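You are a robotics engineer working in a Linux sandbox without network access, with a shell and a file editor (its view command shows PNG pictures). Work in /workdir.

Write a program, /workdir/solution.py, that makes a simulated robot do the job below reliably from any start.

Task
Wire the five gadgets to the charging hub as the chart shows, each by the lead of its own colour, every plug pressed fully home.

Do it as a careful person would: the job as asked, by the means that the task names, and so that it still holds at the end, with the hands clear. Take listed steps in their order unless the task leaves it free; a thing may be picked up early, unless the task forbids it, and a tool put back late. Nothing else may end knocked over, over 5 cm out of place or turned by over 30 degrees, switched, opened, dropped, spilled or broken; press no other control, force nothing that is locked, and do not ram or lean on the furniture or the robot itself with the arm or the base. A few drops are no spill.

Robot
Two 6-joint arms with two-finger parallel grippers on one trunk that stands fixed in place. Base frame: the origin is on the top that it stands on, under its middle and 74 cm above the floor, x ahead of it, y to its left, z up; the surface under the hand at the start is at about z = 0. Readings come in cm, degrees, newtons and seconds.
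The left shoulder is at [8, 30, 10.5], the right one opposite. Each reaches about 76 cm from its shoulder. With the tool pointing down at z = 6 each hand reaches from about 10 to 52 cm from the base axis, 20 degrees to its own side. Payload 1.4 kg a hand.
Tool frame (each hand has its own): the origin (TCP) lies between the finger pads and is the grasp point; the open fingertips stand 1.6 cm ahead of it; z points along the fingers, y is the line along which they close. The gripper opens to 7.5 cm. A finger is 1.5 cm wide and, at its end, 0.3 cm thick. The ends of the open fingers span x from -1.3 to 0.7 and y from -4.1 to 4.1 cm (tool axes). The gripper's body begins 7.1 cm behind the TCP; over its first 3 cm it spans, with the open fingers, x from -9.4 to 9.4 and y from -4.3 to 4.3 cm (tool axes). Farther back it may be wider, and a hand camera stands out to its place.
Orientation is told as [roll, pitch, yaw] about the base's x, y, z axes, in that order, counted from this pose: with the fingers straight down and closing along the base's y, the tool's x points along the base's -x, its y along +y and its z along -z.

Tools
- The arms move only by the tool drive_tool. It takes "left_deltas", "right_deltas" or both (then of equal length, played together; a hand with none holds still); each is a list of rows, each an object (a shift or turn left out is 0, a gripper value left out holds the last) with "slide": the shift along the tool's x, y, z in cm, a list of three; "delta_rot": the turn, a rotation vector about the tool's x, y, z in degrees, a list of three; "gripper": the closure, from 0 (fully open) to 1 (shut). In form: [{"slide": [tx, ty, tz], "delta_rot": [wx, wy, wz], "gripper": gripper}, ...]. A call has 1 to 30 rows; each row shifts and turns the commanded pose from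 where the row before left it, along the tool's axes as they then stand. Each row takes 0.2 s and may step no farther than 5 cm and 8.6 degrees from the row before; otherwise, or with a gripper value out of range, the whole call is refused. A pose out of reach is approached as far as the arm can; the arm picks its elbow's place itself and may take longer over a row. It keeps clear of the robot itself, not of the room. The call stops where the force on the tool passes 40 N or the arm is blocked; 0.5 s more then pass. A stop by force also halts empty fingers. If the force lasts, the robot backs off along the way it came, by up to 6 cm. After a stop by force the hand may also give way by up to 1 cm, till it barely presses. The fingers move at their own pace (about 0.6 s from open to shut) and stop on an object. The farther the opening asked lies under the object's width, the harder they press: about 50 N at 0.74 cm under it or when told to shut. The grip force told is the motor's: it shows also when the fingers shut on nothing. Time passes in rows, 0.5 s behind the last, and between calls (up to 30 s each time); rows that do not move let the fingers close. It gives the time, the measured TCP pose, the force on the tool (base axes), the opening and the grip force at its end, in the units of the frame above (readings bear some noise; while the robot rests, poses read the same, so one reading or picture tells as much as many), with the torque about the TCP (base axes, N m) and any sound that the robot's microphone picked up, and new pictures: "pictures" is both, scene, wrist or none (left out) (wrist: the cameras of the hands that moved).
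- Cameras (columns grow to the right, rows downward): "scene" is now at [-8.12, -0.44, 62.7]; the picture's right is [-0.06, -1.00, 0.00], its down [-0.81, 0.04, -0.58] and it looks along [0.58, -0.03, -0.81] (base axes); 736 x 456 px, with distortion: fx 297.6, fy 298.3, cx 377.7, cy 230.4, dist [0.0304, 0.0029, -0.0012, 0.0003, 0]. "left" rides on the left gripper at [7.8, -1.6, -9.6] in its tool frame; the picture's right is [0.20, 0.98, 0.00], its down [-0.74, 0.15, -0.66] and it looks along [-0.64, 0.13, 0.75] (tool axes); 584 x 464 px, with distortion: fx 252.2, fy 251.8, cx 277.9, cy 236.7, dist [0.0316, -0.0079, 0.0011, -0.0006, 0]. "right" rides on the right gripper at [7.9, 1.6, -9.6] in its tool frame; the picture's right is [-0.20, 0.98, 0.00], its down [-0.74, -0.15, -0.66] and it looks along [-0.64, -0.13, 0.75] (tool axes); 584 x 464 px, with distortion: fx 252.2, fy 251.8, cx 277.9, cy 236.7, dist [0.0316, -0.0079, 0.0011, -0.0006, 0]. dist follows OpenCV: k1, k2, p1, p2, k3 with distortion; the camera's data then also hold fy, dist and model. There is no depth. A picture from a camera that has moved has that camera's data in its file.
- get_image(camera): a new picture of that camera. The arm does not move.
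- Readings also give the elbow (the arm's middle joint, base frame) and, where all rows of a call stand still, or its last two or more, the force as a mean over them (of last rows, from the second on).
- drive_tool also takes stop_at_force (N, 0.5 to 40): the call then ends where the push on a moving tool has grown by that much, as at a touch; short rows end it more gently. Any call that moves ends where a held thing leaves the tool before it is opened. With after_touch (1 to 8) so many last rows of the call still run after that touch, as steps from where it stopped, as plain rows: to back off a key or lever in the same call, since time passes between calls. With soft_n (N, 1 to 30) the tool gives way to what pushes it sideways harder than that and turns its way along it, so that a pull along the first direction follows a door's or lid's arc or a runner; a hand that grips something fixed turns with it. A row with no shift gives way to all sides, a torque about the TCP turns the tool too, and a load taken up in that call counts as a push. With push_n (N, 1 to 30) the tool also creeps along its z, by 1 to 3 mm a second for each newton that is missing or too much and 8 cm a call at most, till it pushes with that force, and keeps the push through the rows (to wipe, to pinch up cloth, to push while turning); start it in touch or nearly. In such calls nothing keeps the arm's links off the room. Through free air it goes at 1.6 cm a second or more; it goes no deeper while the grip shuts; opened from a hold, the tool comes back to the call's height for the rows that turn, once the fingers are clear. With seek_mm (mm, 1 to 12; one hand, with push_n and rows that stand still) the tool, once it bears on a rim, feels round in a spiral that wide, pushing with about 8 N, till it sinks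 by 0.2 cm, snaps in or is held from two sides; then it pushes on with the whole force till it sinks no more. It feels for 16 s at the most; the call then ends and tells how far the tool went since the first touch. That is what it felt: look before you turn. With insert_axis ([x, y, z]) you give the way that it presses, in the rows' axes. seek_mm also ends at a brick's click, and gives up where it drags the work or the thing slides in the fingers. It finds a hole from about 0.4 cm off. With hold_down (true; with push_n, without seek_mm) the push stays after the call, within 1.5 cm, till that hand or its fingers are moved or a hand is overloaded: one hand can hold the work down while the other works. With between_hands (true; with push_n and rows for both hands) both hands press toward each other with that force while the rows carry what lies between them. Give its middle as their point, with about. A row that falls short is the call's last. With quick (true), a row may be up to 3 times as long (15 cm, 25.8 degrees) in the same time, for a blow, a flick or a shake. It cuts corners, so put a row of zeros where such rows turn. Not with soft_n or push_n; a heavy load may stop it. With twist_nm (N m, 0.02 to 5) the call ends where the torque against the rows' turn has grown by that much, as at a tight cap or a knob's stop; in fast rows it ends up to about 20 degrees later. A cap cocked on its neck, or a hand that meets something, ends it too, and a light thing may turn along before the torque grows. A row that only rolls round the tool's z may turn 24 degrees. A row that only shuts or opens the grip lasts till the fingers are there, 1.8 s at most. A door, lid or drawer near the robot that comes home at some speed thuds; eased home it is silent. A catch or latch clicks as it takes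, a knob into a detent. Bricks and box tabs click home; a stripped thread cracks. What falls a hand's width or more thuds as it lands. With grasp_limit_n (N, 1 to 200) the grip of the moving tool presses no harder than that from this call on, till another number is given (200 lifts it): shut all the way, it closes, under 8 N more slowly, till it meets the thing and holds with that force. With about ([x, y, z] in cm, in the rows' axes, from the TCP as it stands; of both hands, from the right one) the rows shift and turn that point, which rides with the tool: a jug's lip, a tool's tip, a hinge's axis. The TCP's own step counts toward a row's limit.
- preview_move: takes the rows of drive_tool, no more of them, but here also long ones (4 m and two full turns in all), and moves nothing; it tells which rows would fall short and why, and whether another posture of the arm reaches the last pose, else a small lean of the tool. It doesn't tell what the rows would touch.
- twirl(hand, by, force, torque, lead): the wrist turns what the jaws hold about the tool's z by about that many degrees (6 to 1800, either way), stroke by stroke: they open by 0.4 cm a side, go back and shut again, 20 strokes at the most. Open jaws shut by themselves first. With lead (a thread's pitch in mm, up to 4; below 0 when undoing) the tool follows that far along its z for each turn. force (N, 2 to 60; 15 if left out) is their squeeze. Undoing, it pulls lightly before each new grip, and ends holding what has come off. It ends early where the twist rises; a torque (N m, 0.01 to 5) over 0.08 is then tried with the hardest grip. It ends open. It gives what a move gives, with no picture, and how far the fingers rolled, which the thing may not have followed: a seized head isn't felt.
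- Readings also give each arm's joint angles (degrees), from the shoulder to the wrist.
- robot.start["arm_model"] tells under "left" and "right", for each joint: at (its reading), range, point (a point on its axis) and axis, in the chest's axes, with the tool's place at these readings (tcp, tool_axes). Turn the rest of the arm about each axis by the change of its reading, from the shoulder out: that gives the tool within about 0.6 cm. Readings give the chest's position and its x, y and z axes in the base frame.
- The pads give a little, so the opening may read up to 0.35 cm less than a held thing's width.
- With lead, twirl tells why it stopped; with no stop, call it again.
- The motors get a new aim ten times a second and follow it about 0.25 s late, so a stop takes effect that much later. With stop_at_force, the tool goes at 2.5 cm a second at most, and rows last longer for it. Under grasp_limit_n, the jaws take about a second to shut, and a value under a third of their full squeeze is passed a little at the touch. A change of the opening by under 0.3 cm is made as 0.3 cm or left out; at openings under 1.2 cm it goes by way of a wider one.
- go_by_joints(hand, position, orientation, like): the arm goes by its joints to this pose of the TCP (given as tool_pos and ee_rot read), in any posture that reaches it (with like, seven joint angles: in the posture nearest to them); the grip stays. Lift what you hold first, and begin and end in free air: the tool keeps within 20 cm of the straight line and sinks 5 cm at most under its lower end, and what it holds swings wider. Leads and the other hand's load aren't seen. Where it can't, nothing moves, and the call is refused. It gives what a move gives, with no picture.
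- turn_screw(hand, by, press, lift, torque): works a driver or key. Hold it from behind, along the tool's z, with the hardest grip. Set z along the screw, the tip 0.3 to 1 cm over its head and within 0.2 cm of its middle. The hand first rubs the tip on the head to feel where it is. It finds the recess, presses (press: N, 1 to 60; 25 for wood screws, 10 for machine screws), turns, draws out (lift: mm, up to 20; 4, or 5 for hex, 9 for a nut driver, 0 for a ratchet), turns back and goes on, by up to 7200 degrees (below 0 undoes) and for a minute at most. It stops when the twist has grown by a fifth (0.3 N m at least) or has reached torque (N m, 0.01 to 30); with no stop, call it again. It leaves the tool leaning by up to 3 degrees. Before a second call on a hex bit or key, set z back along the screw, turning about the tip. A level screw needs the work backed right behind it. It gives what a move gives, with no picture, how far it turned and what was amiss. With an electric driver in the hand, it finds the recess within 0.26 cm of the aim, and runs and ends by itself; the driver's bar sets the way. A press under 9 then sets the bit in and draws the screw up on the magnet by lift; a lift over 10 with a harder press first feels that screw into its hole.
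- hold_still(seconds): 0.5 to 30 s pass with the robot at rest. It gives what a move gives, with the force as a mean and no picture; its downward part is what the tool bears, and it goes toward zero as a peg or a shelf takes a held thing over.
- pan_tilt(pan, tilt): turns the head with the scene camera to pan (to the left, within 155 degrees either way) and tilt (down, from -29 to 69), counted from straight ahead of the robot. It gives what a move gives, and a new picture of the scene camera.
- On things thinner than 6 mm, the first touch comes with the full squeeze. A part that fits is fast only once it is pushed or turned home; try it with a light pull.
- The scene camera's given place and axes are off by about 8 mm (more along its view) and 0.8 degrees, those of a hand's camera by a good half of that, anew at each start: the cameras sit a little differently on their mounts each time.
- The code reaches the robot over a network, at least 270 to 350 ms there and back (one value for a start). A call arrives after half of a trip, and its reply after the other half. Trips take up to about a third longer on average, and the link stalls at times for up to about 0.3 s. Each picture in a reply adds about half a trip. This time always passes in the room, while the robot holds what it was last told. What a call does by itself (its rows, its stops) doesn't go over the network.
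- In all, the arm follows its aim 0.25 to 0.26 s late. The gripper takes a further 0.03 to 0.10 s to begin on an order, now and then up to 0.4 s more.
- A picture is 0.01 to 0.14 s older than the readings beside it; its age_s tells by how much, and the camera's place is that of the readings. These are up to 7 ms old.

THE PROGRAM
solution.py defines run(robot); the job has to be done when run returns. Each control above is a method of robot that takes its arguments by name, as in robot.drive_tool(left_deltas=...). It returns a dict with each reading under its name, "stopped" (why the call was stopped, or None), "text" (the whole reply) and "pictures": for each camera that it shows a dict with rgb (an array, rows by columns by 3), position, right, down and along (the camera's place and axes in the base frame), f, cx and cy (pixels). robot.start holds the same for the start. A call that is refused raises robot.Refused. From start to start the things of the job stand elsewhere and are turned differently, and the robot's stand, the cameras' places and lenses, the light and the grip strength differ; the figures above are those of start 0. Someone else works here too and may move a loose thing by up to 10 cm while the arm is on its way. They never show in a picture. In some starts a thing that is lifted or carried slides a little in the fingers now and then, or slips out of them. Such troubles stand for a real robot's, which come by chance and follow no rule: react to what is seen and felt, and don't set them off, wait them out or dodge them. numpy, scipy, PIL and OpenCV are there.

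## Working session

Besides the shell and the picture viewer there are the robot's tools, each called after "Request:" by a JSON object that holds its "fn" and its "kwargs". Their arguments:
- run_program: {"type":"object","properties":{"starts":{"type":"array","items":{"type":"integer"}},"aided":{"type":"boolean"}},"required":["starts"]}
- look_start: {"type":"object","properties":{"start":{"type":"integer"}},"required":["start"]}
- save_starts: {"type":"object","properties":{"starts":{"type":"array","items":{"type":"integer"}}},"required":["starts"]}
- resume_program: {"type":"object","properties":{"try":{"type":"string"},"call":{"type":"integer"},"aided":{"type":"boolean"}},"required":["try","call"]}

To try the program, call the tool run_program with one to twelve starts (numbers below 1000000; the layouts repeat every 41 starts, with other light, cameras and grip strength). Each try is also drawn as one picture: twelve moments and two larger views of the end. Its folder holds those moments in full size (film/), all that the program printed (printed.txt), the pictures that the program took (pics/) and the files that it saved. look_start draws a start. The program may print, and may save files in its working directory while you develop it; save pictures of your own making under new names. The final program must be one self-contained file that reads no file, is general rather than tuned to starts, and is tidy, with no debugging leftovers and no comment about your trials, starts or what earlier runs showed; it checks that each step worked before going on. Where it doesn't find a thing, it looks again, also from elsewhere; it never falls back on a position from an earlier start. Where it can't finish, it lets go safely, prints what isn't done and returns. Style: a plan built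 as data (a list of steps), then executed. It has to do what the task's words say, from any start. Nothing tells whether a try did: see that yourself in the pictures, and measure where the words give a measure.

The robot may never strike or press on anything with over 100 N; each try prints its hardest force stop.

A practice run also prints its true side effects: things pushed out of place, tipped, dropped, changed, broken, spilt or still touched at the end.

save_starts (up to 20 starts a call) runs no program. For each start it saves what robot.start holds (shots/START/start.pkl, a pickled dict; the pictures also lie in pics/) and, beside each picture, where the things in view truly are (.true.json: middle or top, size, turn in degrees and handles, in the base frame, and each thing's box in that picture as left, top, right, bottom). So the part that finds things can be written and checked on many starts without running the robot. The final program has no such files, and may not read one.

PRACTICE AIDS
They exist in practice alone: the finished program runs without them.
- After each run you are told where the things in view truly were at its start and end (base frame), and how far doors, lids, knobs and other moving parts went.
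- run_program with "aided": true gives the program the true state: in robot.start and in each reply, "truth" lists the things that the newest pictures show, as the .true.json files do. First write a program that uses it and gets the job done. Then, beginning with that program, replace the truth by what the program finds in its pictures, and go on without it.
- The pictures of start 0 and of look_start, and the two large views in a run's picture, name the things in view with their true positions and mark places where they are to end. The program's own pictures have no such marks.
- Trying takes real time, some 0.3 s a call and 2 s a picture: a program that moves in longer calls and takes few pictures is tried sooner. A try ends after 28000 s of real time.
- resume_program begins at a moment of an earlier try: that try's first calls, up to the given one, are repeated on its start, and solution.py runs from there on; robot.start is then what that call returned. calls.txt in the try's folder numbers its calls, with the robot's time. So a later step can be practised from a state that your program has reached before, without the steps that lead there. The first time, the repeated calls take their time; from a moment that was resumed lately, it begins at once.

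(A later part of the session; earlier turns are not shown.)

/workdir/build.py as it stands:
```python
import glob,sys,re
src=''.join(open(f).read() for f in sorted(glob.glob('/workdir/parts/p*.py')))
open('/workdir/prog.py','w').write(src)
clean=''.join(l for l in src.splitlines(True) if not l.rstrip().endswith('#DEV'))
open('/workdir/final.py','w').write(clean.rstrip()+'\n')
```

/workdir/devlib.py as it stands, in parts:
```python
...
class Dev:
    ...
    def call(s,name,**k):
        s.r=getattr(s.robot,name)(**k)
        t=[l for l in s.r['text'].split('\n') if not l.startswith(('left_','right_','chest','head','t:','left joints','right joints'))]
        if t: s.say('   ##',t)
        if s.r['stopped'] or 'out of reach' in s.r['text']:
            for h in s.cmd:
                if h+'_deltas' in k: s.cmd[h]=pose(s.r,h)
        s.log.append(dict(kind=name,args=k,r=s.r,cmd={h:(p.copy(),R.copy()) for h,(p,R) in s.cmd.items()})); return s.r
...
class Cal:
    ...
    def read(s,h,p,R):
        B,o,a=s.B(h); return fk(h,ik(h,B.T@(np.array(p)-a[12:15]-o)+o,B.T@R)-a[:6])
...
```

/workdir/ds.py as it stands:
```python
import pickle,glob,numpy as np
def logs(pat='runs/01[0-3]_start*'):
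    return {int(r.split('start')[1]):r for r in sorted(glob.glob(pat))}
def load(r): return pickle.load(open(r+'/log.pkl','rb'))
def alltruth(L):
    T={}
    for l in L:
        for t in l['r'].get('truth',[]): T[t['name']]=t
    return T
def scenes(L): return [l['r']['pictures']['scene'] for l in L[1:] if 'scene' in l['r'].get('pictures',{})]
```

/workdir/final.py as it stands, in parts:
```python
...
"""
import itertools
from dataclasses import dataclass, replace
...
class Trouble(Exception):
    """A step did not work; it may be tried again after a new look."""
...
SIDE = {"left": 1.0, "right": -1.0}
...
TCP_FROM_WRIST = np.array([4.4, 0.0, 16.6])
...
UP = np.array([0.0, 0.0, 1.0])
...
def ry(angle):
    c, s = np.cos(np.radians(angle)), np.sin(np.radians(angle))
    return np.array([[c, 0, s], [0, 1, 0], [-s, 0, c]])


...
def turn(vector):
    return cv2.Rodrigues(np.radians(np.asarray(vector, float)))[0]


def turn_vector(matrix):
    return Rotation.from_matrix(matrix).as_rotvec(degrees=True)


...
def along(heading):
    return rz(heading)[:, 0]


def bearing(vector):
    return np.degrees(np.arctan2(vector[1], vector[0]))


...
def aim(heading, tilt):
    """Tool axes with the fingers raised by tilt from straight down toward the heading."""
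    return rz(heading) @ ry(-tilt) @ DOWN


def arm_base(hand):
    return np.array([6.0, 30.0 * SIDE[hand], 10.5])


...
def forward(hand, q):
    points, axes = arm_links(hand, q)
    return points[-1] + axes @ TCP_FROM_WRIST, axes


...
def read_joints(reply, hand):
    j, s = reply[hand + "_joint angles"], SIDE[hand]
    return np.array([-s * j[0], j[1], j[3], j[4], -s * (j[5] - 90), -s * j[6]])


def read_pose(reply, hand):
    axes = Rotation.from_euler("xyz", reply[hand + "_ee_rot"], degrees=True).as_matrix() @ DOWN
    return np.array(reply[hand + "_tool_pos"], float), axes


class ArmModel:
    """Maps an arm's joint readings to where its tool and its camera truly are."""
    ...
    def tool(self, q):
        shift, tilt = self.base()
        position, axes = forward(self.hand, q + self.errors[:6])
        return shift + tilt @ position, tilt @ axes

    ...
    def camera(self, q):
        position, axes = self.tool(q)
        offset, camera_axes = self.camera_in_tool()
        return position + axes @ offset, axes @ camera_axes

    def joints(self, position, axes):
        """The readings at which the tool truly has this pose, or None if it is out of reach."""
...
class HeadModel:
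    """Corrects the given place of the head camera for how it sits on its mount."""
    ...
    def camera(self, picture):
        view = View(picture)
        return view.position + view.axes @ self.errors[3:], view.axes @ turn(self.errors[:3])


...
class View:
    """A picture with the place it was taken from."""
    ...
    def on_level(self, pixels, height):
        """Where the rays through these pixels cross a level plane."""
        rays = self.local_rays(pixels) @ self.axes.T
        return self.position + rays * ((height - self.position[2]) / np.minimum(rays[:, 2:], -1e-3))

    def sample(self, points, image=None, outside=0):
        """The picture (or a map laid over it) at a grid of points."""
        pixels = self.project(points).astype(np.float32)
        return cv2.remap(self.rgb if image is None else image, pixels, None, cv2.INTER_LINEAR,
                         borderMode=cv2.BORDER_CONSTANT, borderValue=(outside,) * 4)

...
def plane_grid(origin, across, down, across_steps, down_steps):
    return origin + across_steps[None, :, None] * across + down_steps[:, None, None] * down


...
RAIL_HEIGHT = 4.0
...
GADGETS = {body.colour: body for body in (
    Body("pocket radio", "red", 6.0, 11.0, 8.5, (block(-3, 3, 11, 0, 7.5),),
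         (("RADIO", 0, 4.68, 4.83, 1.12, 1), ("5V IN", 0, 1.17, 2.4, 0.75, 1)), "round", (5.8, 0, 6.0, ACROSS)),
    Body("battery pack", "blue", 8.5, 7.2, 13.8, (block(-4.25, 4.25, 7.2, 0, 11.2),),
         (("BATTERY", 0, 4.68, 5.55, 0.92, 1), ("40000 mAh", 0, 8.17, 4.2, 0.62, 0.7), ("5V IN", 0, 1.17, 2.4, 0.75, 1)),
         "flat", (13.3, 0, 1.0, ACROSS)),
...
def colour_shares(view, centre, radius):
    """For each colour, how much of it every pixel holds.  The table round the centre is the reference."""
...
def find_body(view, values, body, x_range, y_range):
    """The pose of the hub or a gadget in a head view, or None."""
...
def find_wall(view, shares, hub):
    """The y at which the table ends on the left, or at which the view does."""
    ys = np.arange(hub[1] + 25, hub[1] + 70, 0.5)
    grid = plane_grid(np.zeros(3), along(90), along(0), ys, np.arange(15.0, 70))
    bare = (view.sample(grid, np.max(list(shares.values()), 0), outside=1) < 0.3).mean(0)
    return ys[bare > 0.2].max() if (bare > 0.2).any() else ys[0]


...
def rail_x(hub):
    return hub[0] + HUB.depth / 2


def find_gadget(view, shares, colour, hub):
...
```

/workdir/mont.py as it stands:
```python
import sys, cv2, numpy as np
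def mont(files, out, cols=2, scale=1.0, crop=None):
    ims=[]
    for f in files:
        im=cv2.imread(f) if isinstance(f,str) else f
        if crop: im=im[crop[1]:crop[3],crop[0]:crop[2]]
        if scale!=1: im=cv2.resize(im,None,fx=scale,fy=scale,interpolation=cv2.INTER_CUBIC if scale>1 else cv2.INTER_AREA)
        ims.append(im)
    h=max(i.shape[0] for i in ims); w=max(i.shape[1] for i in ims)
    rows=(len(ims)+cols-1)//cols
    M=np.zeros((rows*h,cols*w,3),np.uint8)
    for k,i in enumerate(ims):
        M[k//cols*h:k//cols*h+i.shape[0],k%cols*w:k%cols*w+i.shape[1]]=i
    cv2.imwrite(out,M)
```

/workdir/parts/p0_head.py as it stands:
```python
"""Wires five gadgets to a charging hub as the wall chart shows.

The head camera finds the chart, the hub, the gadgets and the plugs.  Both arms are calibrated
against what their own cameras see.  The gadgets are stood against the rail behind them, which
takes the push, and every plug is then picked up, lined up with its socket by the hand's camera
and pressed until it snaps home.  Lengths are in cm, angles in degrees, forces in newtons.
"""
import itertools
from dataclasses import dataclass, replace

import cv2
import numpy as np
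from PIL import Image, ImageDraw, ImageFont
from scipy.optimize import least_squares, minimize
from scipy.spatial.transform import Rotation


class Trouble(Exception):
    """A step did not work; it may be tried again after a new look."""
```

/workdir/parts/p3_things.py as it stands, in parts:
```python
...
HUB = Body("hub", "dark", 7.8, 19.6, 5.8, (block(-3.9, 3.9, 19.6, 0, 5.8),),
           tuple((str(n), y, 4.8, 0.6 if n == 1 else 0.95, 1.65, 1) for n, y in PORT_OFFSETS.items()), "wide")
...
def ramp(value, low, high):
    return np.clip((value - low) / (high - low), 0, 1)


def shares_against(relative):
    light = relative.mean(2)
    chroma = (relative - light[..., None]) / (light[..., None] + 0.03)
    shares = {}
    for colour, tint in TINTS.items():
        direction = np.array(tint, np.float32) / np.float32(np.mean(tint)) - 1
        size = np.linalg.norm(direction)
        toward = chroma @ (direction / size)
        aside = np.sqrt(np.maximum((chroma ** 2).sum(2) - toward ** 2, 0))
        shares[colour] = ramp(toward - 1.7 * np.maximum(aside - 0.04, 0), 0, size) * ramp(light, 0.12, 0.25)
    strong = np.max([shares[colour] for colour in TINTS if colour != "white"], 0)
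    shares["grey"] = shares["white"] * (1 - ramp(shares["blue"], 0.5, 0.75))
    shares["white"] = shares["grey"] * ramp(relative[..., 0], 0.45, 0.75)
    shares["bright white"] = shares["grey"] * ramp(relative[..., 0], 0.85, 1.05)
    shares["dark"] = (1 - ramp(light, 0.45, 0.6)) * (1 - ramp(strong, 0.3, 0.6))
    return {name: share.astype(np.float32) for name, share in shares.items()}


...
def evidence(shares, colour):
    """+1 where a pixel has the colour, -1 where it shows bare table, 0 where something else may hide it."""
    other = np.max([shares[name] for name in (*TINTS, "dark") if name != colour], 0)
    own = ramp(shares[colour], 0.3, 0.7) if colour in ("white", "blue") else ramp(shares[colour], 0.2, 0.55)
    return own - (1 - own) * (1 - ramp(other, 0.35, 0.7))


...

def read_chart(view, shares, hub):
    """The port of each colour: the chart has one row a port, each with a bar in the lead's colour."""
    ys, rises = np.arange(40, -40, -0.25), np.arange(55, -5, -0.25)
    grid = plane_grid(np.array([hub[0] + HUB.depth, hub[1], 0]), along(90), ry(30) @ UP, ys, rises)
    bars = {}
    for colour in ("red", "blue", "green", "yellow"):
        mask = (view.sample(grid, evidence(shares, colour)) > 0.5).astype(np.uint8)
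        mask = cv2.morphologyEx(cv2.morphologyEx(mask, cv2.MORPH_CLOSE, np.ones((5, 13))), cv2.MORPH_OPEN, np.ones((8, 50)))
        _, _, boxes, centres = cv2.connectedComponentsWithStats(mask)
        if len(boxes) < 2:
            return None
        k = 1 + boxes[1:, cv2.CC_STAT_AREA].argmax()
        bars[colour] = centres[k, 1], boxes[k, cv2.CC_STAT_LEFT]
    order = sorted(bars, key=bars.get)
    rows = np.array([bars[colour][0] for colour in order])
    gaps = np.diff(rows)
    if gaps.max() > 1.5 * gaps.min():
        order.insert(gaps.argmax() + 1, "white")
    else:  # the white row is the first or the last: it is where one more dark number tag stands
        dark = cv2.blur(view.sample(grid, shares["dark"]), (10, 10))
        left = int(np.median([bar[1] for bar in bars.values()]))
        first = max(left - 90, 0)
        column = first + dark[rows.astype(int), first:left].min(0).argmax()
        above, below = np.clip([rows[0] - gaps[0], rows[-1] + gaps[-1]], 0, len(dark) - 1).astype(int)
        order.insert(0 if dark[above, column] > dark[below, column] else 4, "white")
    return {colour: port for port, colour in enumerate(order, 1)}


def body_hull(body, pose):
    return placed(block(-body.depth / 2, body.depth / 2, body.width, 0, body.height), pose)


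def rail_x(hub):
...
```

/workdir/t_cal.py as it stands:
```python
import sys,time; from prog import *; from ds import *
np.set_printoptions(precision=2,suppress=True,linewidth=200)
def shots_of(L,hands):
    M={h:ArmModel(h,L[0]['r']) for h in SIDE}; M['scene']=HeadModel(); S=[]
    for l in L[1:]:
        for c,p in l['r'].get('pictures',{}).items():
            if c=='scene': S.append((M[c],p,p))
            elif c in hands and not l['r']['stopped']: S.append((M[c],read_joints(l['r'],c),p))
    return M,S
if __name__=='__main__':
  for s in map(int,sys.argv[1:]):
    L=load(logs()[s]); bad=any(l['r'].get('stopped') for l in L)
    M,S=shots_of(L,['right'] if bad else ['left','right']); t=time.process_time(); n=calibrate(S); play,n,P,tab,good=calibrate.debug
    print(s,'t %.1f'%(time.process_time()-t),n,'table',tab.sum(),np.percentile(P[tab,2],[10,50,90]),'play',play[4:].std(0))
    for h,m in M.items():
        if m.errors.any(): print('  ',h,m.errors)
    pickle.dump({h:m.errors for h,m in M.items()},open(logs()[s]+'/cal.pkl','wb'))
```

View /workdir/v/b.png

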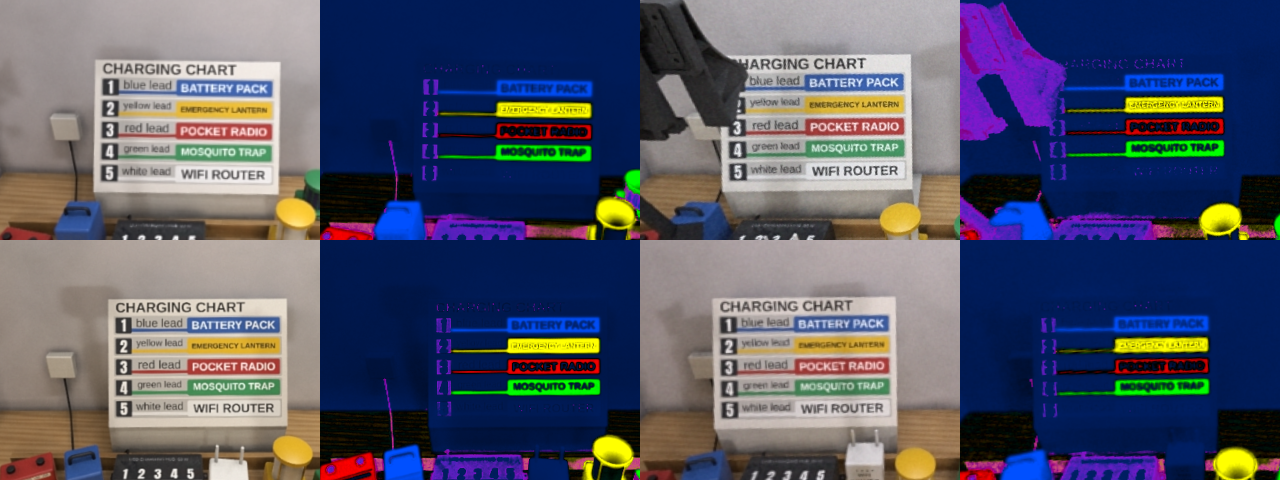

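View /workdir/v/a.png

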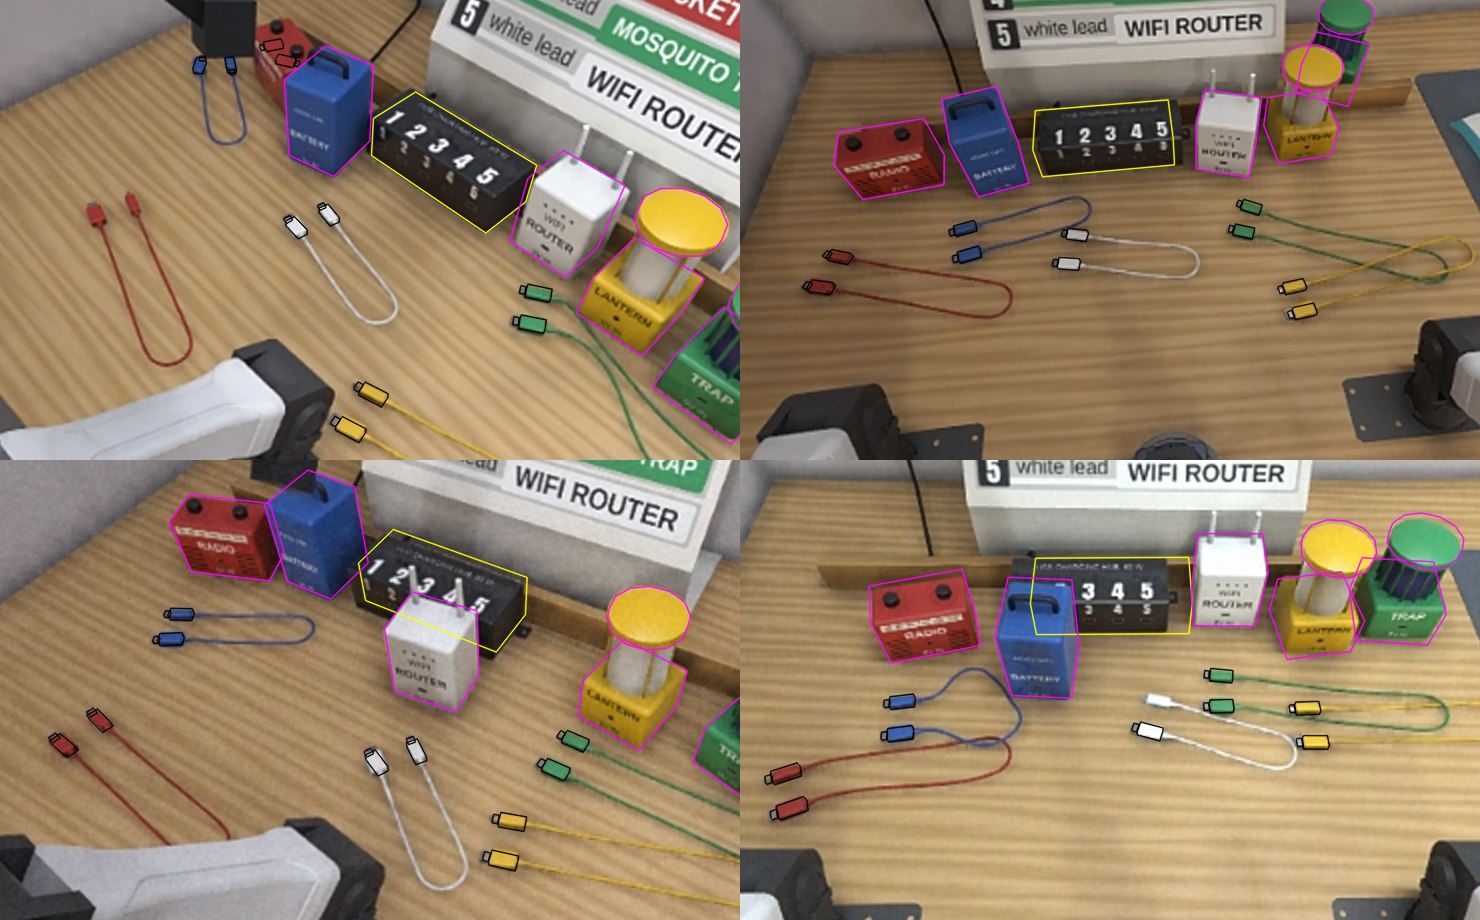

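```bash
cd /workdir && python3 - <<'E'
s=open('parts/p3_things.py').read()
s=s.replace('''    shares["dark"] = (1 - ramp(light, 0.45, 0.6)) * (1 - ramp(strong, 0.3, 0.6))
''','''    brown = np.maximum(chroma[..., 0] - chroma[..., 2], 0)
    shares["dark"] = (1 - ramp(light + brown, 0.5, 0.65)) * (1 - ramp(strong, 0.4, 0.7))
''')
a=s.index('def read_chart'); b=s.index('def body_hull')
s=s[:a]+'''def read_chart(view, shares, hub):
    """The port of each colour: the chart has one row a port, each with a bar in the lead's colour."""
    grid = plane_grid(np.array([hub[0] + HUB.depth, hub[1], 0]), along(90), ry(30) @ UP,
                      np.arange(45, -45, -0.25), np.arange(55, 3, -0.25))
    bars = {}
    for colour in ("red", "blue", "green", "yellow"):
        filled = cv2.blur(view.sample(grid, np.maximum(evidence(shares, colour), 0)), (90, 15))[:-28]
        if filled.max() < 0.3:
            return None
        bars[colour] = np.unravel_index(filled.argmax(), filled.shape)
    order = sorted(bars, key=bars.get)
    rows, columns = np.array([bars[colour] for colour in order]).T
    gaps = np.diff(rows)
    if np.ptp(columns) > 25 or gaps.min() < 12:
        return None
    if gaps.max() > 1.5 * gaps.min():
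        order.insert(gaps.argmax() + 1, "white")
    else:  # the white row is the first or the last: it is where one more number tag stands
        grey = cv2.GaussianBlur(view.sample(grid).mean(2).astype(np.float32), (0, 0), 2)
        middle = int(np.median(columns))

        def tag_strip(row):
            return cv2.getRectSubPix(grey, (60, 21), (middle - 105.0, float(row)))

        usual = np.mean([tag_strip(row) for row in rows], 0)
        above, below = (cv2.matchTemplate(tag_strip(row), usual, cv2.TM_CCOEFF_NORMED).item()
                        for row in (rows[0] - gaps.mean(), rows[-1] + gaps.mean()))
        order.insert(0 if above > below else 4, "white")
    return {colour: port for port, colour in enumerate(order, 1)}


'''+s[b:]
open('parts/p3_things.py','w').write(s)
E
cat > parts/p5_motion.py <<'E'

# ---------------------------------------------------------------- moving the arms

PARKED = np.array([0, -55, 60, -5, 0, 0.0])  # folded back, out of the head camera's way
READY = np.array([0, -20, 85, 70, 0, 0.0])
OPENING = 7.5
FRICTION = np.array([0.42, 0.6, 0.7, 0.62, 0.55, 0.52])  # the lead that a joint needs to move at all
LINK_RADII = (4.0, 4.8, 3.6, 4.0)
# The hand as balls (x, y, z, radius) in the tool's axes; a finger's y counts outward from its pad.
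FINGER = np.array([(0.7, 0.1, 1.6, 0), (-1.3, 0.1, 1.6, 0), (-2.2, 0.4, -0.5, 0), (-3.6, 0.6, -2.6, 0), (-6, 0.8, -4.8, 0),
                   (0.7, 0, -1.5, 0), (0.7, 1.6, -1.7, 0), (0.7, 3.2, -5, 0), (-3, 3, -6, 0)])
PALM = np.array([(x, y, z, 0) for x in (-9.4, -6, -2.7, 0.6) for y in (-4.3, -1.5, 1.5, 4.3) for z in (-7.1, -10)]
                + [(-4.4, 0, -12, 3.3), (-4.4, 0, -15.5, 3.3), (3.5, 0, -12, 1.2)])
TRUNK = [(0, 0, 0, 4.5, 4.5, 70)] + [(7, 30 * side, 0, 5.5, 5.5, 15) for side in (1, -1)]


@dataclass(frozen=True)
class Room:
    """What a moving arm has to keep clear of."""
    boxes: tuple  # (x, y, heading, half depth, half width, height), standing on the table
    wall: float
    floor: float = 0.0
    load: tuple = ()  # balls in the tool's axes for what the hand holds

    def gaps(self, balls, boxes):
        boxes = np.array(boxes, float)
        offset = balls[:, None, :2] - boxes[:, :2]
        cosine, sine = np.cos(np.radians(boxes[:, 2])), np.sin(np.radians(boxes[:, 2]))
        beyond = np.stack([abs(offset[..., 0] * cosine + offset[..., 1] * sine) - boxes[:, 3],
                           abs(offset[..., 1] * cosine - offset[..., 0] * sine) - boxes[:, 4],
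                           balls[:, None, 2] - boxes[:, 5]])
        return np.linalg.norm(np.maximum(beyond, 0), axis=0) + np.minimum(beyond.max(0), 0) - balls[:, 3:]

    def clearance(self, arm, q, opening):
        corners, axes = arm.model.links(q)
        hand = np.vstack([(FINGER + [0, opening / 2, 0, 0]) * [1, side, 1, 1] for side in (1, -1)]
                         + [PALM, [*arm.model.mount[0], 1.8], *self.load])
        hand[:, :3] = corners[-1] + (hand[:, :3] + TCP_FROM_WRIST) @ axes.T
        links = np.vstack([np.c_[np.linspace(a, b, count), np.full(count, radius)]
                           for a, b, radius, count in zip(corners, corners[1:], LINK_RADII, (6, 2, 7, 3))])
        balls = np.vstack([hand, links[3:]])
        own_arm = np.linalg.norm(hand[:, None, :3] - links[:5, :3], axis=2) - hand[:, 3:] - links[:5, 3]
        return min(self.gaps(balls, self.boxes + (TRUNK[0],)).min(), self.gaps(hand, TRUNK[1:]).min(), own_arm.min(),
                   (self.wall - balls[:, 1] - balls[:, 3]).min(), (balls[:, 2] - balls[:, 3]).min() - self.floor)


def joint_line(start, goal, step=3.0):
    count = int(abs(goal - start).max() / step) + 1
    return [start + (goal - start) * k / count for k in range(1, count + 1)]


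class Arm:
    """One arm.  Its soft joints trail the command, so it is told a learned lead beyond each goal."""

    def __init__(self, station, hand):
        self.station, self.hand = station, hand
        self.model = ArmModel(hand, station.reply)
        self.told = self.q
        self.lead = {1: FRICTION.copy(), -1: -FRICTION}
        self.parked = False

    @property
    def q(self):
        return read_joints(self.station.reply, self.hand)

    @property
    def pose(self):
        return self.model.tool(self.q)

    @property
    def opening(self):
        return self.station.reply[self.hand + "_width"]

    @property
    def force(self):
        return np.array(self.station.reply[self.hand + "_wrist_force"])

    def rows_through(self, commands, step):
        """Rows of at most this step that lead through these joint commands, and the command after each."""
        fine = [self.told]
        for command in commands:
            fine += joint_line(fine[-1], command, 0.3 * min(step, 3))
        poses = [forward(self.hand, q) for q in fine]

        def row(i, j):
            return {"slide": (poses[i][1].T @ (poses[j][0] - poses[i][0])).tolist(),
                    "delta_rot": turn_vector(poses[i][1].T @ poses[j][1]).tolist()}

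        rows, last = [], 0
        for k in range(1, len(fine)):
            ahead = row(last, min(k + 1, len(fine) - 1))
            if k == len(fine) - 1 or max(np.linalg.norm(ahead["slide"]), np.linalg.norm(ahead["delta_rot"]) / 1.75) > step:
                rows.append((row(last, k), fine[k]))
                last = k
        return rows

    def drive(self, commands, step=4.5, opening=None, still=0, look=False, **options):
        """Plays joint commands.  Returns False if the touch that the options ask for ended the move."""
        rows = self.rows_through(commands, step)
        rows += [({}, rows[-1][1] if rows else self.told)] * max(still + look, not rows)
        if opening is not None:
            rows[0] = {**rows[0][0], "gripper": float(np.clip(1 - opening / OPENING, 0, 1))}, rows[0][1]
        while rows:
            batch, rows = rows[:30], rows[30:]
            reply = self.station.call("drive_tool", **{self.hand + "_deltas": [row for row, _ in batch]},
                                      pictures="wrist" if look and not rows else "none", **options)
            self.told = batch[-1][1]
            note(self.hand[0], len(batch), np.round(self.pose[0], 2), np.round(self.told - self.q, 1), self.force, self.opening)  #DEV
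            if reply["stopped"] or "as far as the arm can" in reply["text"]:
                self.told = self.q
                if "stop_at_force" in options and reply["stopped"]:
                    return False
                raise Trouble(f"the {self.hand} arm stopped: {reply['stopped'] or 'it fell short'}")
        return True

    def view(self):
        """What the hand's camera shows now."""
        pictures = self.station.reply.get("pictures") or {}
        if self.hand not in pictures:
            pictures = self.station.robot.get_image(camera=self.hand)["pictures"]
        return View(pictures[self.hand], self.model.camera(self.q))

    def follow(self, path, extra=0.0, **options):
        """Goes along a path of joint readings, with the lead that each joint's way of moving needs."""
        commands, last, way = [], self.q, np.zeros(6)
        for q in path:
            way = np.where(abs(q - last) > 0.06, np.sign(q - last), way)
            last = np.where(abs(q - last) > 0.06, q, last)
            commands.append(q + extra + self.lead[1] * (1 + way) / 2 + self.lead[-1] * (1 - way) / 2)
        arrived = self.drive(commands, **options)
        if arrived and not np.any(extra):
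            surprise = np.clip(path[-1] - self.q, -0.6, 0.6)
            for sign in (1, -1):
                self.lead[sign] = np.clip(self.lead[sign] + surprise * np.where(way == sign, 0.7, 0.3), -2.5, 2.5)
        return arrived

    def straight(self, goal, start=None, step=1.0):
        """The joint path of a straight move to a pose, or None if it leaves the arm's reach."""
        start = start or self.pose
        twist = turn_vector(start[1].T @ goal[1])
        count = int(max(np.linalg.norm(goal[0] - start[0]), np.linalg.norm(twist) / 3) / step) + 1
        path = [self.model.joints(start[0] + (goal[0] - start[0]) * k / count, start[1] @ turn(twist * k / count))
                for k in range(1, count + 1)]
        return None if any(q is None for q in path) else path

    def move(self, position, axes=None, **options):
        path = self.straight((position, self.pose[1] if axes is None else axes))
        if path is None:
            raise Trouble(f"the {self.hand} arm cannot reach that far")
        return self.follow(path, **options)

    def settle(self, position, axes, within=0.08, **options):
        """Moves to a pose and corrects what the friction leaves."""
        for _ in range(3):
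            self.move(position, axes, **options)
            if np.linalg.norm(self.pose[0] - position) < within:
                break

    def is_clear(self, path, room, margin, opening=None):
        opening = self.opening if opening is None else opening
        return path is not None and all(room.clearance(self, q, opening) > margin for q in path[::-1])

    def route(self, start, goal, room, opening):
        """A joint path that keeps clear of the room: direct, by way of raised poses, or by a detour."""
        margin = min(1.5, *(room.clearance(self, q, opening) - 0.2 for q in (start, goal)))

        def raised(q):
            position, axes = self.model.tool(q)
            lifts = [self.model.joints(position + rise * UP, axes) for rise in (14, 8, 4)]
            return [[]] + [[lift] for lift in lifts if lift is not None][:1] + [[np.r_[q[0], READY[1:]]]]

        chance = np.random.default_rng(0)
        detours = ([chance.uniform([-70, -35, 60, 30, -30, -60], [70, 20, 120, 80, 30, 60])] for _ in range(60))
        for stops in itertools.chain((a + b for a in raised(start) for b in raised(goal)), detours):
            stops = [start, *stops, goal]
            path = [q for a, b in zip(stops, stops[1:]) for q in joint_line(a, b)]
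            if self.is_clear(path, room, margin, opening):
                return path
        raise Trouble(f"the {self.hand} arm has no free way")

    def travel(self, goal, room, opening=None, **options):
        """Goes to these joint readings through free air."""
        self.station.other(self).park(room)
        path = joint_line(PARKED, READY) if self.parked else []
        path += self.route(READY if self.parked else self.q, goal, room, max(self.opening, opening or 0))
        self.parked = False
        self.follow(path, opening=opening, **options)

    def park(self, room):
        if not self.parked:
            self.drive(self.route(self.q, READY, room, self.opening) + [PARKED])
            self.parked = True

E
cat > parts/p9_dev.py <<'E'
E
cat > devhead.py <<'E'
import pickle as _pickle, time as _time
_log = None
def note(*a):
    global _log
    if _log is None: _log = open('log.txt', 'w')
    np.set_printoptions(precision=2, suppress=True, linewidth=200)
    print(*a, file=_log, flush=True)
class Recorder:
    def __init__(s, robot):
        s._r = robot; s.start = robot.start; s.Refused = robot.Refused; s.n = 0; s.f = open('calls.pkl', 'wb'); _pickle.dump(('start', {}, s.start), s.f)
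    def __getattr__(s, name):
        def f(**k):
            r = getattr(s._r, name)(**k); s.n += 1; _pickle.dump((name, k, r), s.f); s.f.flush()
            t = [l for l in r['text'].split('\n') if not l.startswith(('left_', 'right_', 'chest', 'head', 't:', 'left joints', 'right joints', 'taken'))]
            note(f'#{s.n} t={r.get("t")}', name if name != 'drive_tool' else '', *list(r.get('pictures') or {}), *(['##', t] if t else []))
            return r
        return f
E
python3 build.py; python3 t_sur.py | grep -v '^  '
```

```text
41 [47.52  4.07] wall 49.0 byrgw red[ 0.5 -0.6 -1.2] yellow[-1.2 -0.3 -3. ]
42 [48.83 47.38] wall 51.5 byrgw red MISSING white[ 1.7  3.2 -0.5]
43 [48.31 12.9 ] wall 46.0 byrgw red[ 0.8  0.1 -2.5] blue[ 0.3  0.  -3. ] yellow[-0.6 -0.5 -0.8]
44 [49.8   5.23] wall 49.0 None yellow[ 2.2 -0.2  2.7]
45 [46.86  4.66] wall 48.5 byrgw red[-0.7 -0.1 11.6]
46 [51.9  45.44] wall 50.0 byrgw white[ 3.   0.8 -0.4] yellow[ 2.7 -0.1 -1. ]
47 [46.82  8.02] wall 47.0 byrgw blue[-0.8 -2.  -0.3]
48 [49.24  2.21] wall 52.0 byrgw red[1.  0.6 5.1]
49 [47.25  5.15] wall 48.5 byrgw red[ 0.   0.6 -0.1]
50 [47.94  6.5 ] wall 47.0 byrgw yellow[-0.2  0.7  5.6]
51 [47.32  4.84] wall 48.0 byrgw red[-0.6  0.1 -8.3]
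52 [47.44 26.54] wall 49.5 byrgw blue[0.3 2.3 0.7] green[0.3 1.7 0.6]
```

```bash
cd /workdir && sed -i 's/if filled.max() < 0.3:/if filled.max() < 0.15:/' parts/p3_things.py && sed -i 's/^import itertools/import itertools\nimport re/' parts/p0_head.py && rm parts/p9_dev.py && cat > parts/p6_station.py <<'E'

# ---------------------------------------------------------------- the robot and what it knows

# Calibration poses: (swing from the hub's bearing, reach, height, heading against the swing, tilt).
TOUR = [(0, 26, 27, 0, 30), (-25, 32, 23, 35, 28), (0, 38, 23, 0, 22), (20, 33, 23, -35, 28), (10, 26, 20, -15, 35),
        (18, 24, 11, -45, 38), (0, 23, 9, 0, 42), (0, 23, 14, 0, 12), (-22, 24, 11, 45, 38), (-12, 28, 21, -15, 35),
        (8, 30, 31, 15, 48)]


class Station:
    def __init__(self, robot):
        self.robot, self.reply = robot, robot.start
        self.arms = [Arm(self, hand) for hand in SIDE]
        self.head = HeadModel()
        self.sounds = []
        self.hub, self.wall, self.ports = None, None, None
        self.gadgets = {}  # colour -> pose

    def call(self, name, **arguments):
        try:
            self.reply = getattr(self.robot, name)(**arguments)
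        except self.robot.Refused as refusal:
            raise Trouble(f"the robot refused {name}: {refusal}") from refusal
        self.sounds += re.findall(r"snap|pop|thud", " ".join(re.findall(r"heard: (.*)", self.reply["text"])))
        return self.reply

    def other(self, arm):
        return self.arms[arm is self.arms[0]]

    def room(self, without=(), grow=0.0, **options):
        """The obstacles as they stand now, but for the gadgets of these colours."""
        rail = rail_x(self.hub)
        boxes = [(*self.hub, HUB.depth / 2 + grow, HUB.width / 2 + grow, HUB.height + grow),
                 (rail + 0.5, self.hub[1], 0, 0.5 + grow, 50, RAIL_HEIGHT + grow),
                 (rail + 29, self.hub[1], 0, 5, 150, 100)]
        boxes += [(rail + front + 10, self.hub[1] - 4, 0, 10 + grow, 23 + grow, top) for front, top in ((4, 14), (9, 24), (14, 42))]
        boxes += [(*pose, GADGETS[colour].depth / 2 + grow, GADGETS[colour].width / 2 + grow, GADGETS[colour].height + grow)
                  for colour, pose in self.gadgets.items() if colour not in without]
        return Room(tuple(boxes), self.wall - grow, **options)

    def head_view(self, pan, tilt):
        picture = self.call("pan_tilt", pan=float(pan), tilt=float(tilt))["pictures"]["scene"]
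        return View(picture, self.head.camera(picture))

    def pan_to_hub(self):
        return bearing([self.hub[0] - 4, self.hub[1] - 4])

    def fold_arms(self):
        """Lifts both hands straight out from between the things and parks them."""
        for arm in self.arms:
            position, _ = arm.pose
            arm.drive(arm.straight((position + 9 * UP, aim(0, 14))) + [READY, PARKED])
            arm.parked = True

    def find_hub(self):
        for pan in (self.reply["head pan, tilt"][0], 15, 45, -15):
            view = self.head_view(pan, 55)
            shares = colour_shares(view, view.on_level(view.lens[:2, 2], 0)[0], 30)
            self.hub = find_body(view, evidence(shares, "dark"), HUB, (35, 60), (-25, 65))
            if self.hub is not None:
                self.wall = find_wall(view, shares, self.hub)
                return
        raise Trouble("the hub is nowhere to be seen")

    def read_chart(self):
        for swing, tilt in ((0, 30), (-12, 22), (12, 35)):
            view = self.head_view(self.pan_to_hub() + swing, tilt)
            self.ports = read_chart(view, colour_shares(view, self.hub, 30), self.hub)
            if self.ports:
                return
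        raise Trouble("the chart cannot be read")

    def survey(self):
        """Parks the arms and finds the gadgets with the head camera."""
        for arm in self.arms:
            arm.park(self.room())
        view = self.head_view(self.pan_to_hub(), 55)
        shares = colour_shares(view, self.hub - [15, 0, 0], 25)
        for colour in GADGETS:
            pose = find_gadget(view, shares, colour, self.hub)
            if pose is not None:
                self.gadgets[colour] = pose
        note("survey", self.hub, self.wall, self.ports, {c: p.round(1).tolist() for c, p in self.gadgets.items()})  #DEV
        return view, shares

    def calibrate(self):
        """Shows each hand's camera the scene from many postures and fits the arms' errors to the pictures."""
        self.survey()
        room = self.room(grow=2.5, floor=2.5)
        pictures = [self.head_view(self.pan_to_hub() + swing, tilt).picture for swing, tilt in ((-20, 57), (0, 35), (15, 55))]
        shots = [(self.head, picture, picture) for picture in pictures]
        for arm in self.arms:
            toward = np.clip(bearing(self.hub - arm_base(arm.hand)), -48, 48)
            for swing, reach, height, heading, tilt in TOUR:
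                place = arm_base(arm.hand) * [1, 1, 0] + reach * along(toward + swing)
                goals = [arm.model.joints(place + (height + rise) * UP, aim(toward + swing + heading, tilt))
                         for rise in (0, 5, 10)]
                goals = [q for q in goals if q is not None and room.clearance(arm, q, OPENING) > 1.5]
                if goals:
                    arm.travel(goals[0], room, look=True)
                    shots.append((arm.model, arm.q, arm.view().picture))
            arm.park(room)
        self.shots = shots  #DEV

E
cat > parts/p8_run.py <<'E'

def run(robot):
    station = Station(robot)
    station.fold_arms()
    station.find_hub()
    station.read_chart()
    station.calibrate()
E
cat > build.py <<'E'
import glob,sys,re
src=''.join(open(f).read() for f in sorted(glob.glob('/workdir/parts/p*.py')))
clean=''.join(l for l in src.splitlines(True) if not l.rstrip().endswith('#DEV'))
open('/workdir/final.py','w').write(clean.rstrip()+'\n')
dev=src+'\n'+open('/workdir/devhead.py').read()
open('/workdir/prog.py','w').write(dev)
if len(sys.argv)>1:
    extra=open(sys.argv[1]).read() if sys.argv[1].endswith('.py') else ''
    open('/workdir/solution.py','w').write(clean.rstrip()+'\n' if sys.argv[1]=='final' else dev+'\n'+extra+'\n_run=run\ndef run(robot):\n    _run(Recorder(robot))\n')
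E
python3 build.py dev && cat > fake.py <<'E'
"dry run: perfect kinematic robot, head pictures from a logged start"
import sys,pickle,numpy as np,prog,time
from prog import *
from ds import *
class Fake:
    class Refused(Exception): pass
    def __init__(s,L):
        s.start=L[0]['r']; s.S=scenes(L); s.r=dict(s.start); s.pose={h:read_pose(s.r,h) for h in SIDE}; s.q={h:read_joints(s.r,h) for h in SIDE}; s.t=0
    def pan_tilt(s,pan,tilt): s.t+=1; return dict(s.r,text='',stopped=None,pictures={'scene':s.S[0] if tilt<40 else s.S[-1]},t=s.t)
    def drive_tool(s,pictures='none',**k):
        for h in SIDE:
            for row in k.get(h+'_deltas',[]):
                p,R=s.pose[h]; sl=np.array(row.get('slide',[0,0,0.])); dr=row.get('delta_rot',[0,0,0.]); assert np.linalg.norm(sl)<5 and np.linalg.norm(dr)<8.6,row
                s.pose[h]=p,R=p+R@sl,R@turn(dr); s.t+=.2
                s.q[h]=least_squares(lambda q:np.r_[forward(h,q)[0]-p,turn_vector(forward(h,q)[1].T@R),(q-s.q[h])*.003],s.q[h],max_nfev=8).x
                if 'gripper' in row: s.r[h+'_width']=7.5*(1-row['gripper'])
            q=s.q[h]; g=SIDE[h]; s.r[h+'_joint angles']=[-g*q[0],q[1],0,q[2],q[3],90-g*q[4],-g*q[5]]
        s.t+=.9
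        return dict(s.r,text='',stopped=None,pictures={h:s.start['pictures'][h] for h in SIDE} if pictures!='none' else {},t=round(s.t,1))
if __name__=='__main__':
    for st in map(int,sys.argv[1:]):
        t=time.process_time(); f=Fake(load(logs()[st])); run(Recorder(f)); print(st,f.t,time.process_time()-t,f.q)
E
python3 fake.py 41 46 && grep -v '^#' log.txt | head -30
```

```text
Traceback (most recent call last):
  File "/workdir/fake.py", line 22, in <module>
    t=time.process_time(); f=Fake(load(logs()[st])); run(Recorder(f)); print(st,f.t,time.process_time()-t,f.q)
                                                     ~~~^^^^^^^^^^^^^
  File "/workdir/prog.py", line 994, in run
    station.fold_arms()
    ~~~~~~~~~~~~~~~~~^^
  File "/workdir/prog.py", line 938, in fold_arms
    arm.drive(arm.straight((position + 9 * UP, aim(0, 14))) + [READY, PARKED])
              ~~~~~~~~~~~~~~~~~~~~~~~~~~~~~~~~~~~~~~~~~~~~~~^~~~~~~~~~~~~~~~~
TypeError: unsupported operand type(s) for +: 'NoneType' and 'list'
```

```bash
cd /workdir && python3 - <<'E'
s=open('parts/p6_station.py').read()
s=s.replace('''            position, _ = arm.pose
            arm.drive(arm.straight((position + 9 * UP, aim(0, 14))) + [READY, PARKED])
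''','''            arm.drive([arm.q + [0, -20, 5, 0, 0, 0], READY, PARKED])
''')
open('parts/p6_station.py','w').write(s)
E
python3 build.py dev; python3 -c "
from prog import *
q=np.array([0,24.7,74.4,81.8,0,0]); print(np.array([forward('left',x)[0] for x in joint_line(q,q+[0,-20,5,0,0,0],6)]).round(1).tolist())"; python3 fake.py 46 41 && grep -v '^#' log.txt | tail -27 | cut -c1-100
```

```text
[[38.7, 30.0, 14.9], [37.7, 30.0, 17.0], [36.7, 30.0, 19.0], [35.5, 30.0, 20.9]]
46 86.10000000000049 3.31495683 {'left': array([ -0.22, -55.03,  60.02,  -5.  ,  -0.  ,   0.12]), 'right': array([  0.21, -55.1 ,  60.16,  -5.06,   0.01,  -0.11])}
41 84.00000000000047 3.2017820500000003 {'left': array([ -0.2 , -55.11,  60.18,  -5.07,  -0.01,   0.1 ]), 'right': array([  0.12, -55.21,  60.15,  -5.03,   0.05,  -0.12])}
l 27 [-13.07  30.08  74.54] [ 0.2  0.1 -0.2  0.1  0.  -0.1] [0.3 0.9 0.3] 7.51
r 28 [-13.18 -30.06  74.5 ] [-0.1  0.2 -0.2  0.  -0.   0.1] [0.8 0.3 0.5] 7.51
survey [47.52  4.07  0.  ] 53.0710851183394 {'blue': 1, 'yellow': 2, 'red': 3, 'green': 4, 'white': 
l 25 [27.94 16.01 26.99] [ 0.   0.1 -0.1  0.1 -0.  -0.1] [0.3 0.9 0.3] 7.51
l 5 [23.68  2.81 23.11] [ 0.1  0.1 -0.2  0.1 -0.  -0. ] [0.3 0.9 0.3] 7.51
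l 5 [38.25 10.11 22.95] [ 0.   0.1 -0.2  0.1 -0.  -0. ] [0.3 0.9 0.3] 7.51
l 5 [38.09 23.21 23.  ] [ 0.   0.  -0.1  0.1 -0.  -0.1] [0.3 0.9 0.3] 7.51
l 4 [29.94 20.31 19.84] [-0.   0.  -0.1  0.1 -0.1 -0.1] [0.3 0.9 0.3] 7.51
l 4 [29.26 24.21 10.97] [ 0.  -0.  -0.1  0.  -0.  -0.1] [0.3 0.9 0.3] 7.51
l 5 [25.48 17.84 19.28] [-0.   0.1 -0.1  0.  -0.1 -0.1] [0.3 0.9 0.3] 7.51
l 6 [25.55 17.79 13.91] [ 0.   0.  -0.1  0.1 -0.  -0.1] [0.3 0.9 0.3] 7.51
l 6 [20.09 10.62 10.93] [ 0.1  0.1 -0.1  0.1 -0.  -0.1] [0.3 0.9 0.3] 7.51
l 8 [26.16 10.54 20.99] [ 0.   0.1 -0.1  0.1 -0.  -0.1] [0.3 0.9 0.3] 7.51
l 9 [33.43 17.81 30.99] [ 0.   0.1 -0.1  0.1 -0.1 -0.1] [0.3 0.9 0.3] 7.51
l 23 [-13.07  30.08  74.54] [ 0.2  0.1 -0.2  0.1  0.  -0.1] [0.3 0.9 0.3] 7.51
r 26 [ 25.94 -13.32  27.02] [-0.   0.2 -0.2  0.1 -0.  -0. ] [0.8 0.3 0.5] 7.51
r 5 [ 37.5  -22.17  23.12] [ 0.   0.2 -0.2  0.1  0.   0. ] [0.8 0.3 0.5] 7.51
r 5 [35.27 -5.96 22.96] [-0.   0.2 -0.3  0.2 -0.  -0. ] [0.8 0.3 0.5] 7.51
r 5 [22.72 -1.82 23.02] [-0.1  0.1 -0.2  0.1 -0.1 -0.1] [0.8 0.3 0.5] 7.51
r 4 [ 22.82 -10.43  19.86] [-0.1  0.1 -0.1  0.1 -0.1 -0. ] [0.8 0.3 0.5] 7.51
r 5 [18.94 -9.83 10.97] [-0.1  0.1 -0.1  0.1 -0.1 -0.1] [0.8 0.3 0.5] 7.51
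r 5 [ 23.75 -15.44  19.29] [-0.   0.2 -0.1  0.1 -0.  -0. ] [0.8 0.3 0.5] 7.51
r 6 [ 23.83 -15.39  13.9 ] [-0.   0.1 -0.1  0.1 -0.  -0. ] [0.8 0.3 0.5] 7.51
r 6 [ 28.87 -22.85  10.93] [ 0.1  0.1 -0.1  0.1  0.1  0. ] [0.8 0.3 0.5] 7.51
r 8 [ 30.89 -17.11  20.99] [-0.   0.2 -0.1  0.1 -0.  -0. ] [0.8 0.3 0.5] 7.51
r 9 [26.31 -7.91 30.99] [-0.   0.2 -0.2  0.1 -0.  -0. ] [0.8 0.3 0.5] 7.51
r 29 [-13.18 -30.06  74.5 ] [-0.1  0.2 -0.2  0.  -0.   0.1] [0.8 0.3 0.5] 7.51
```

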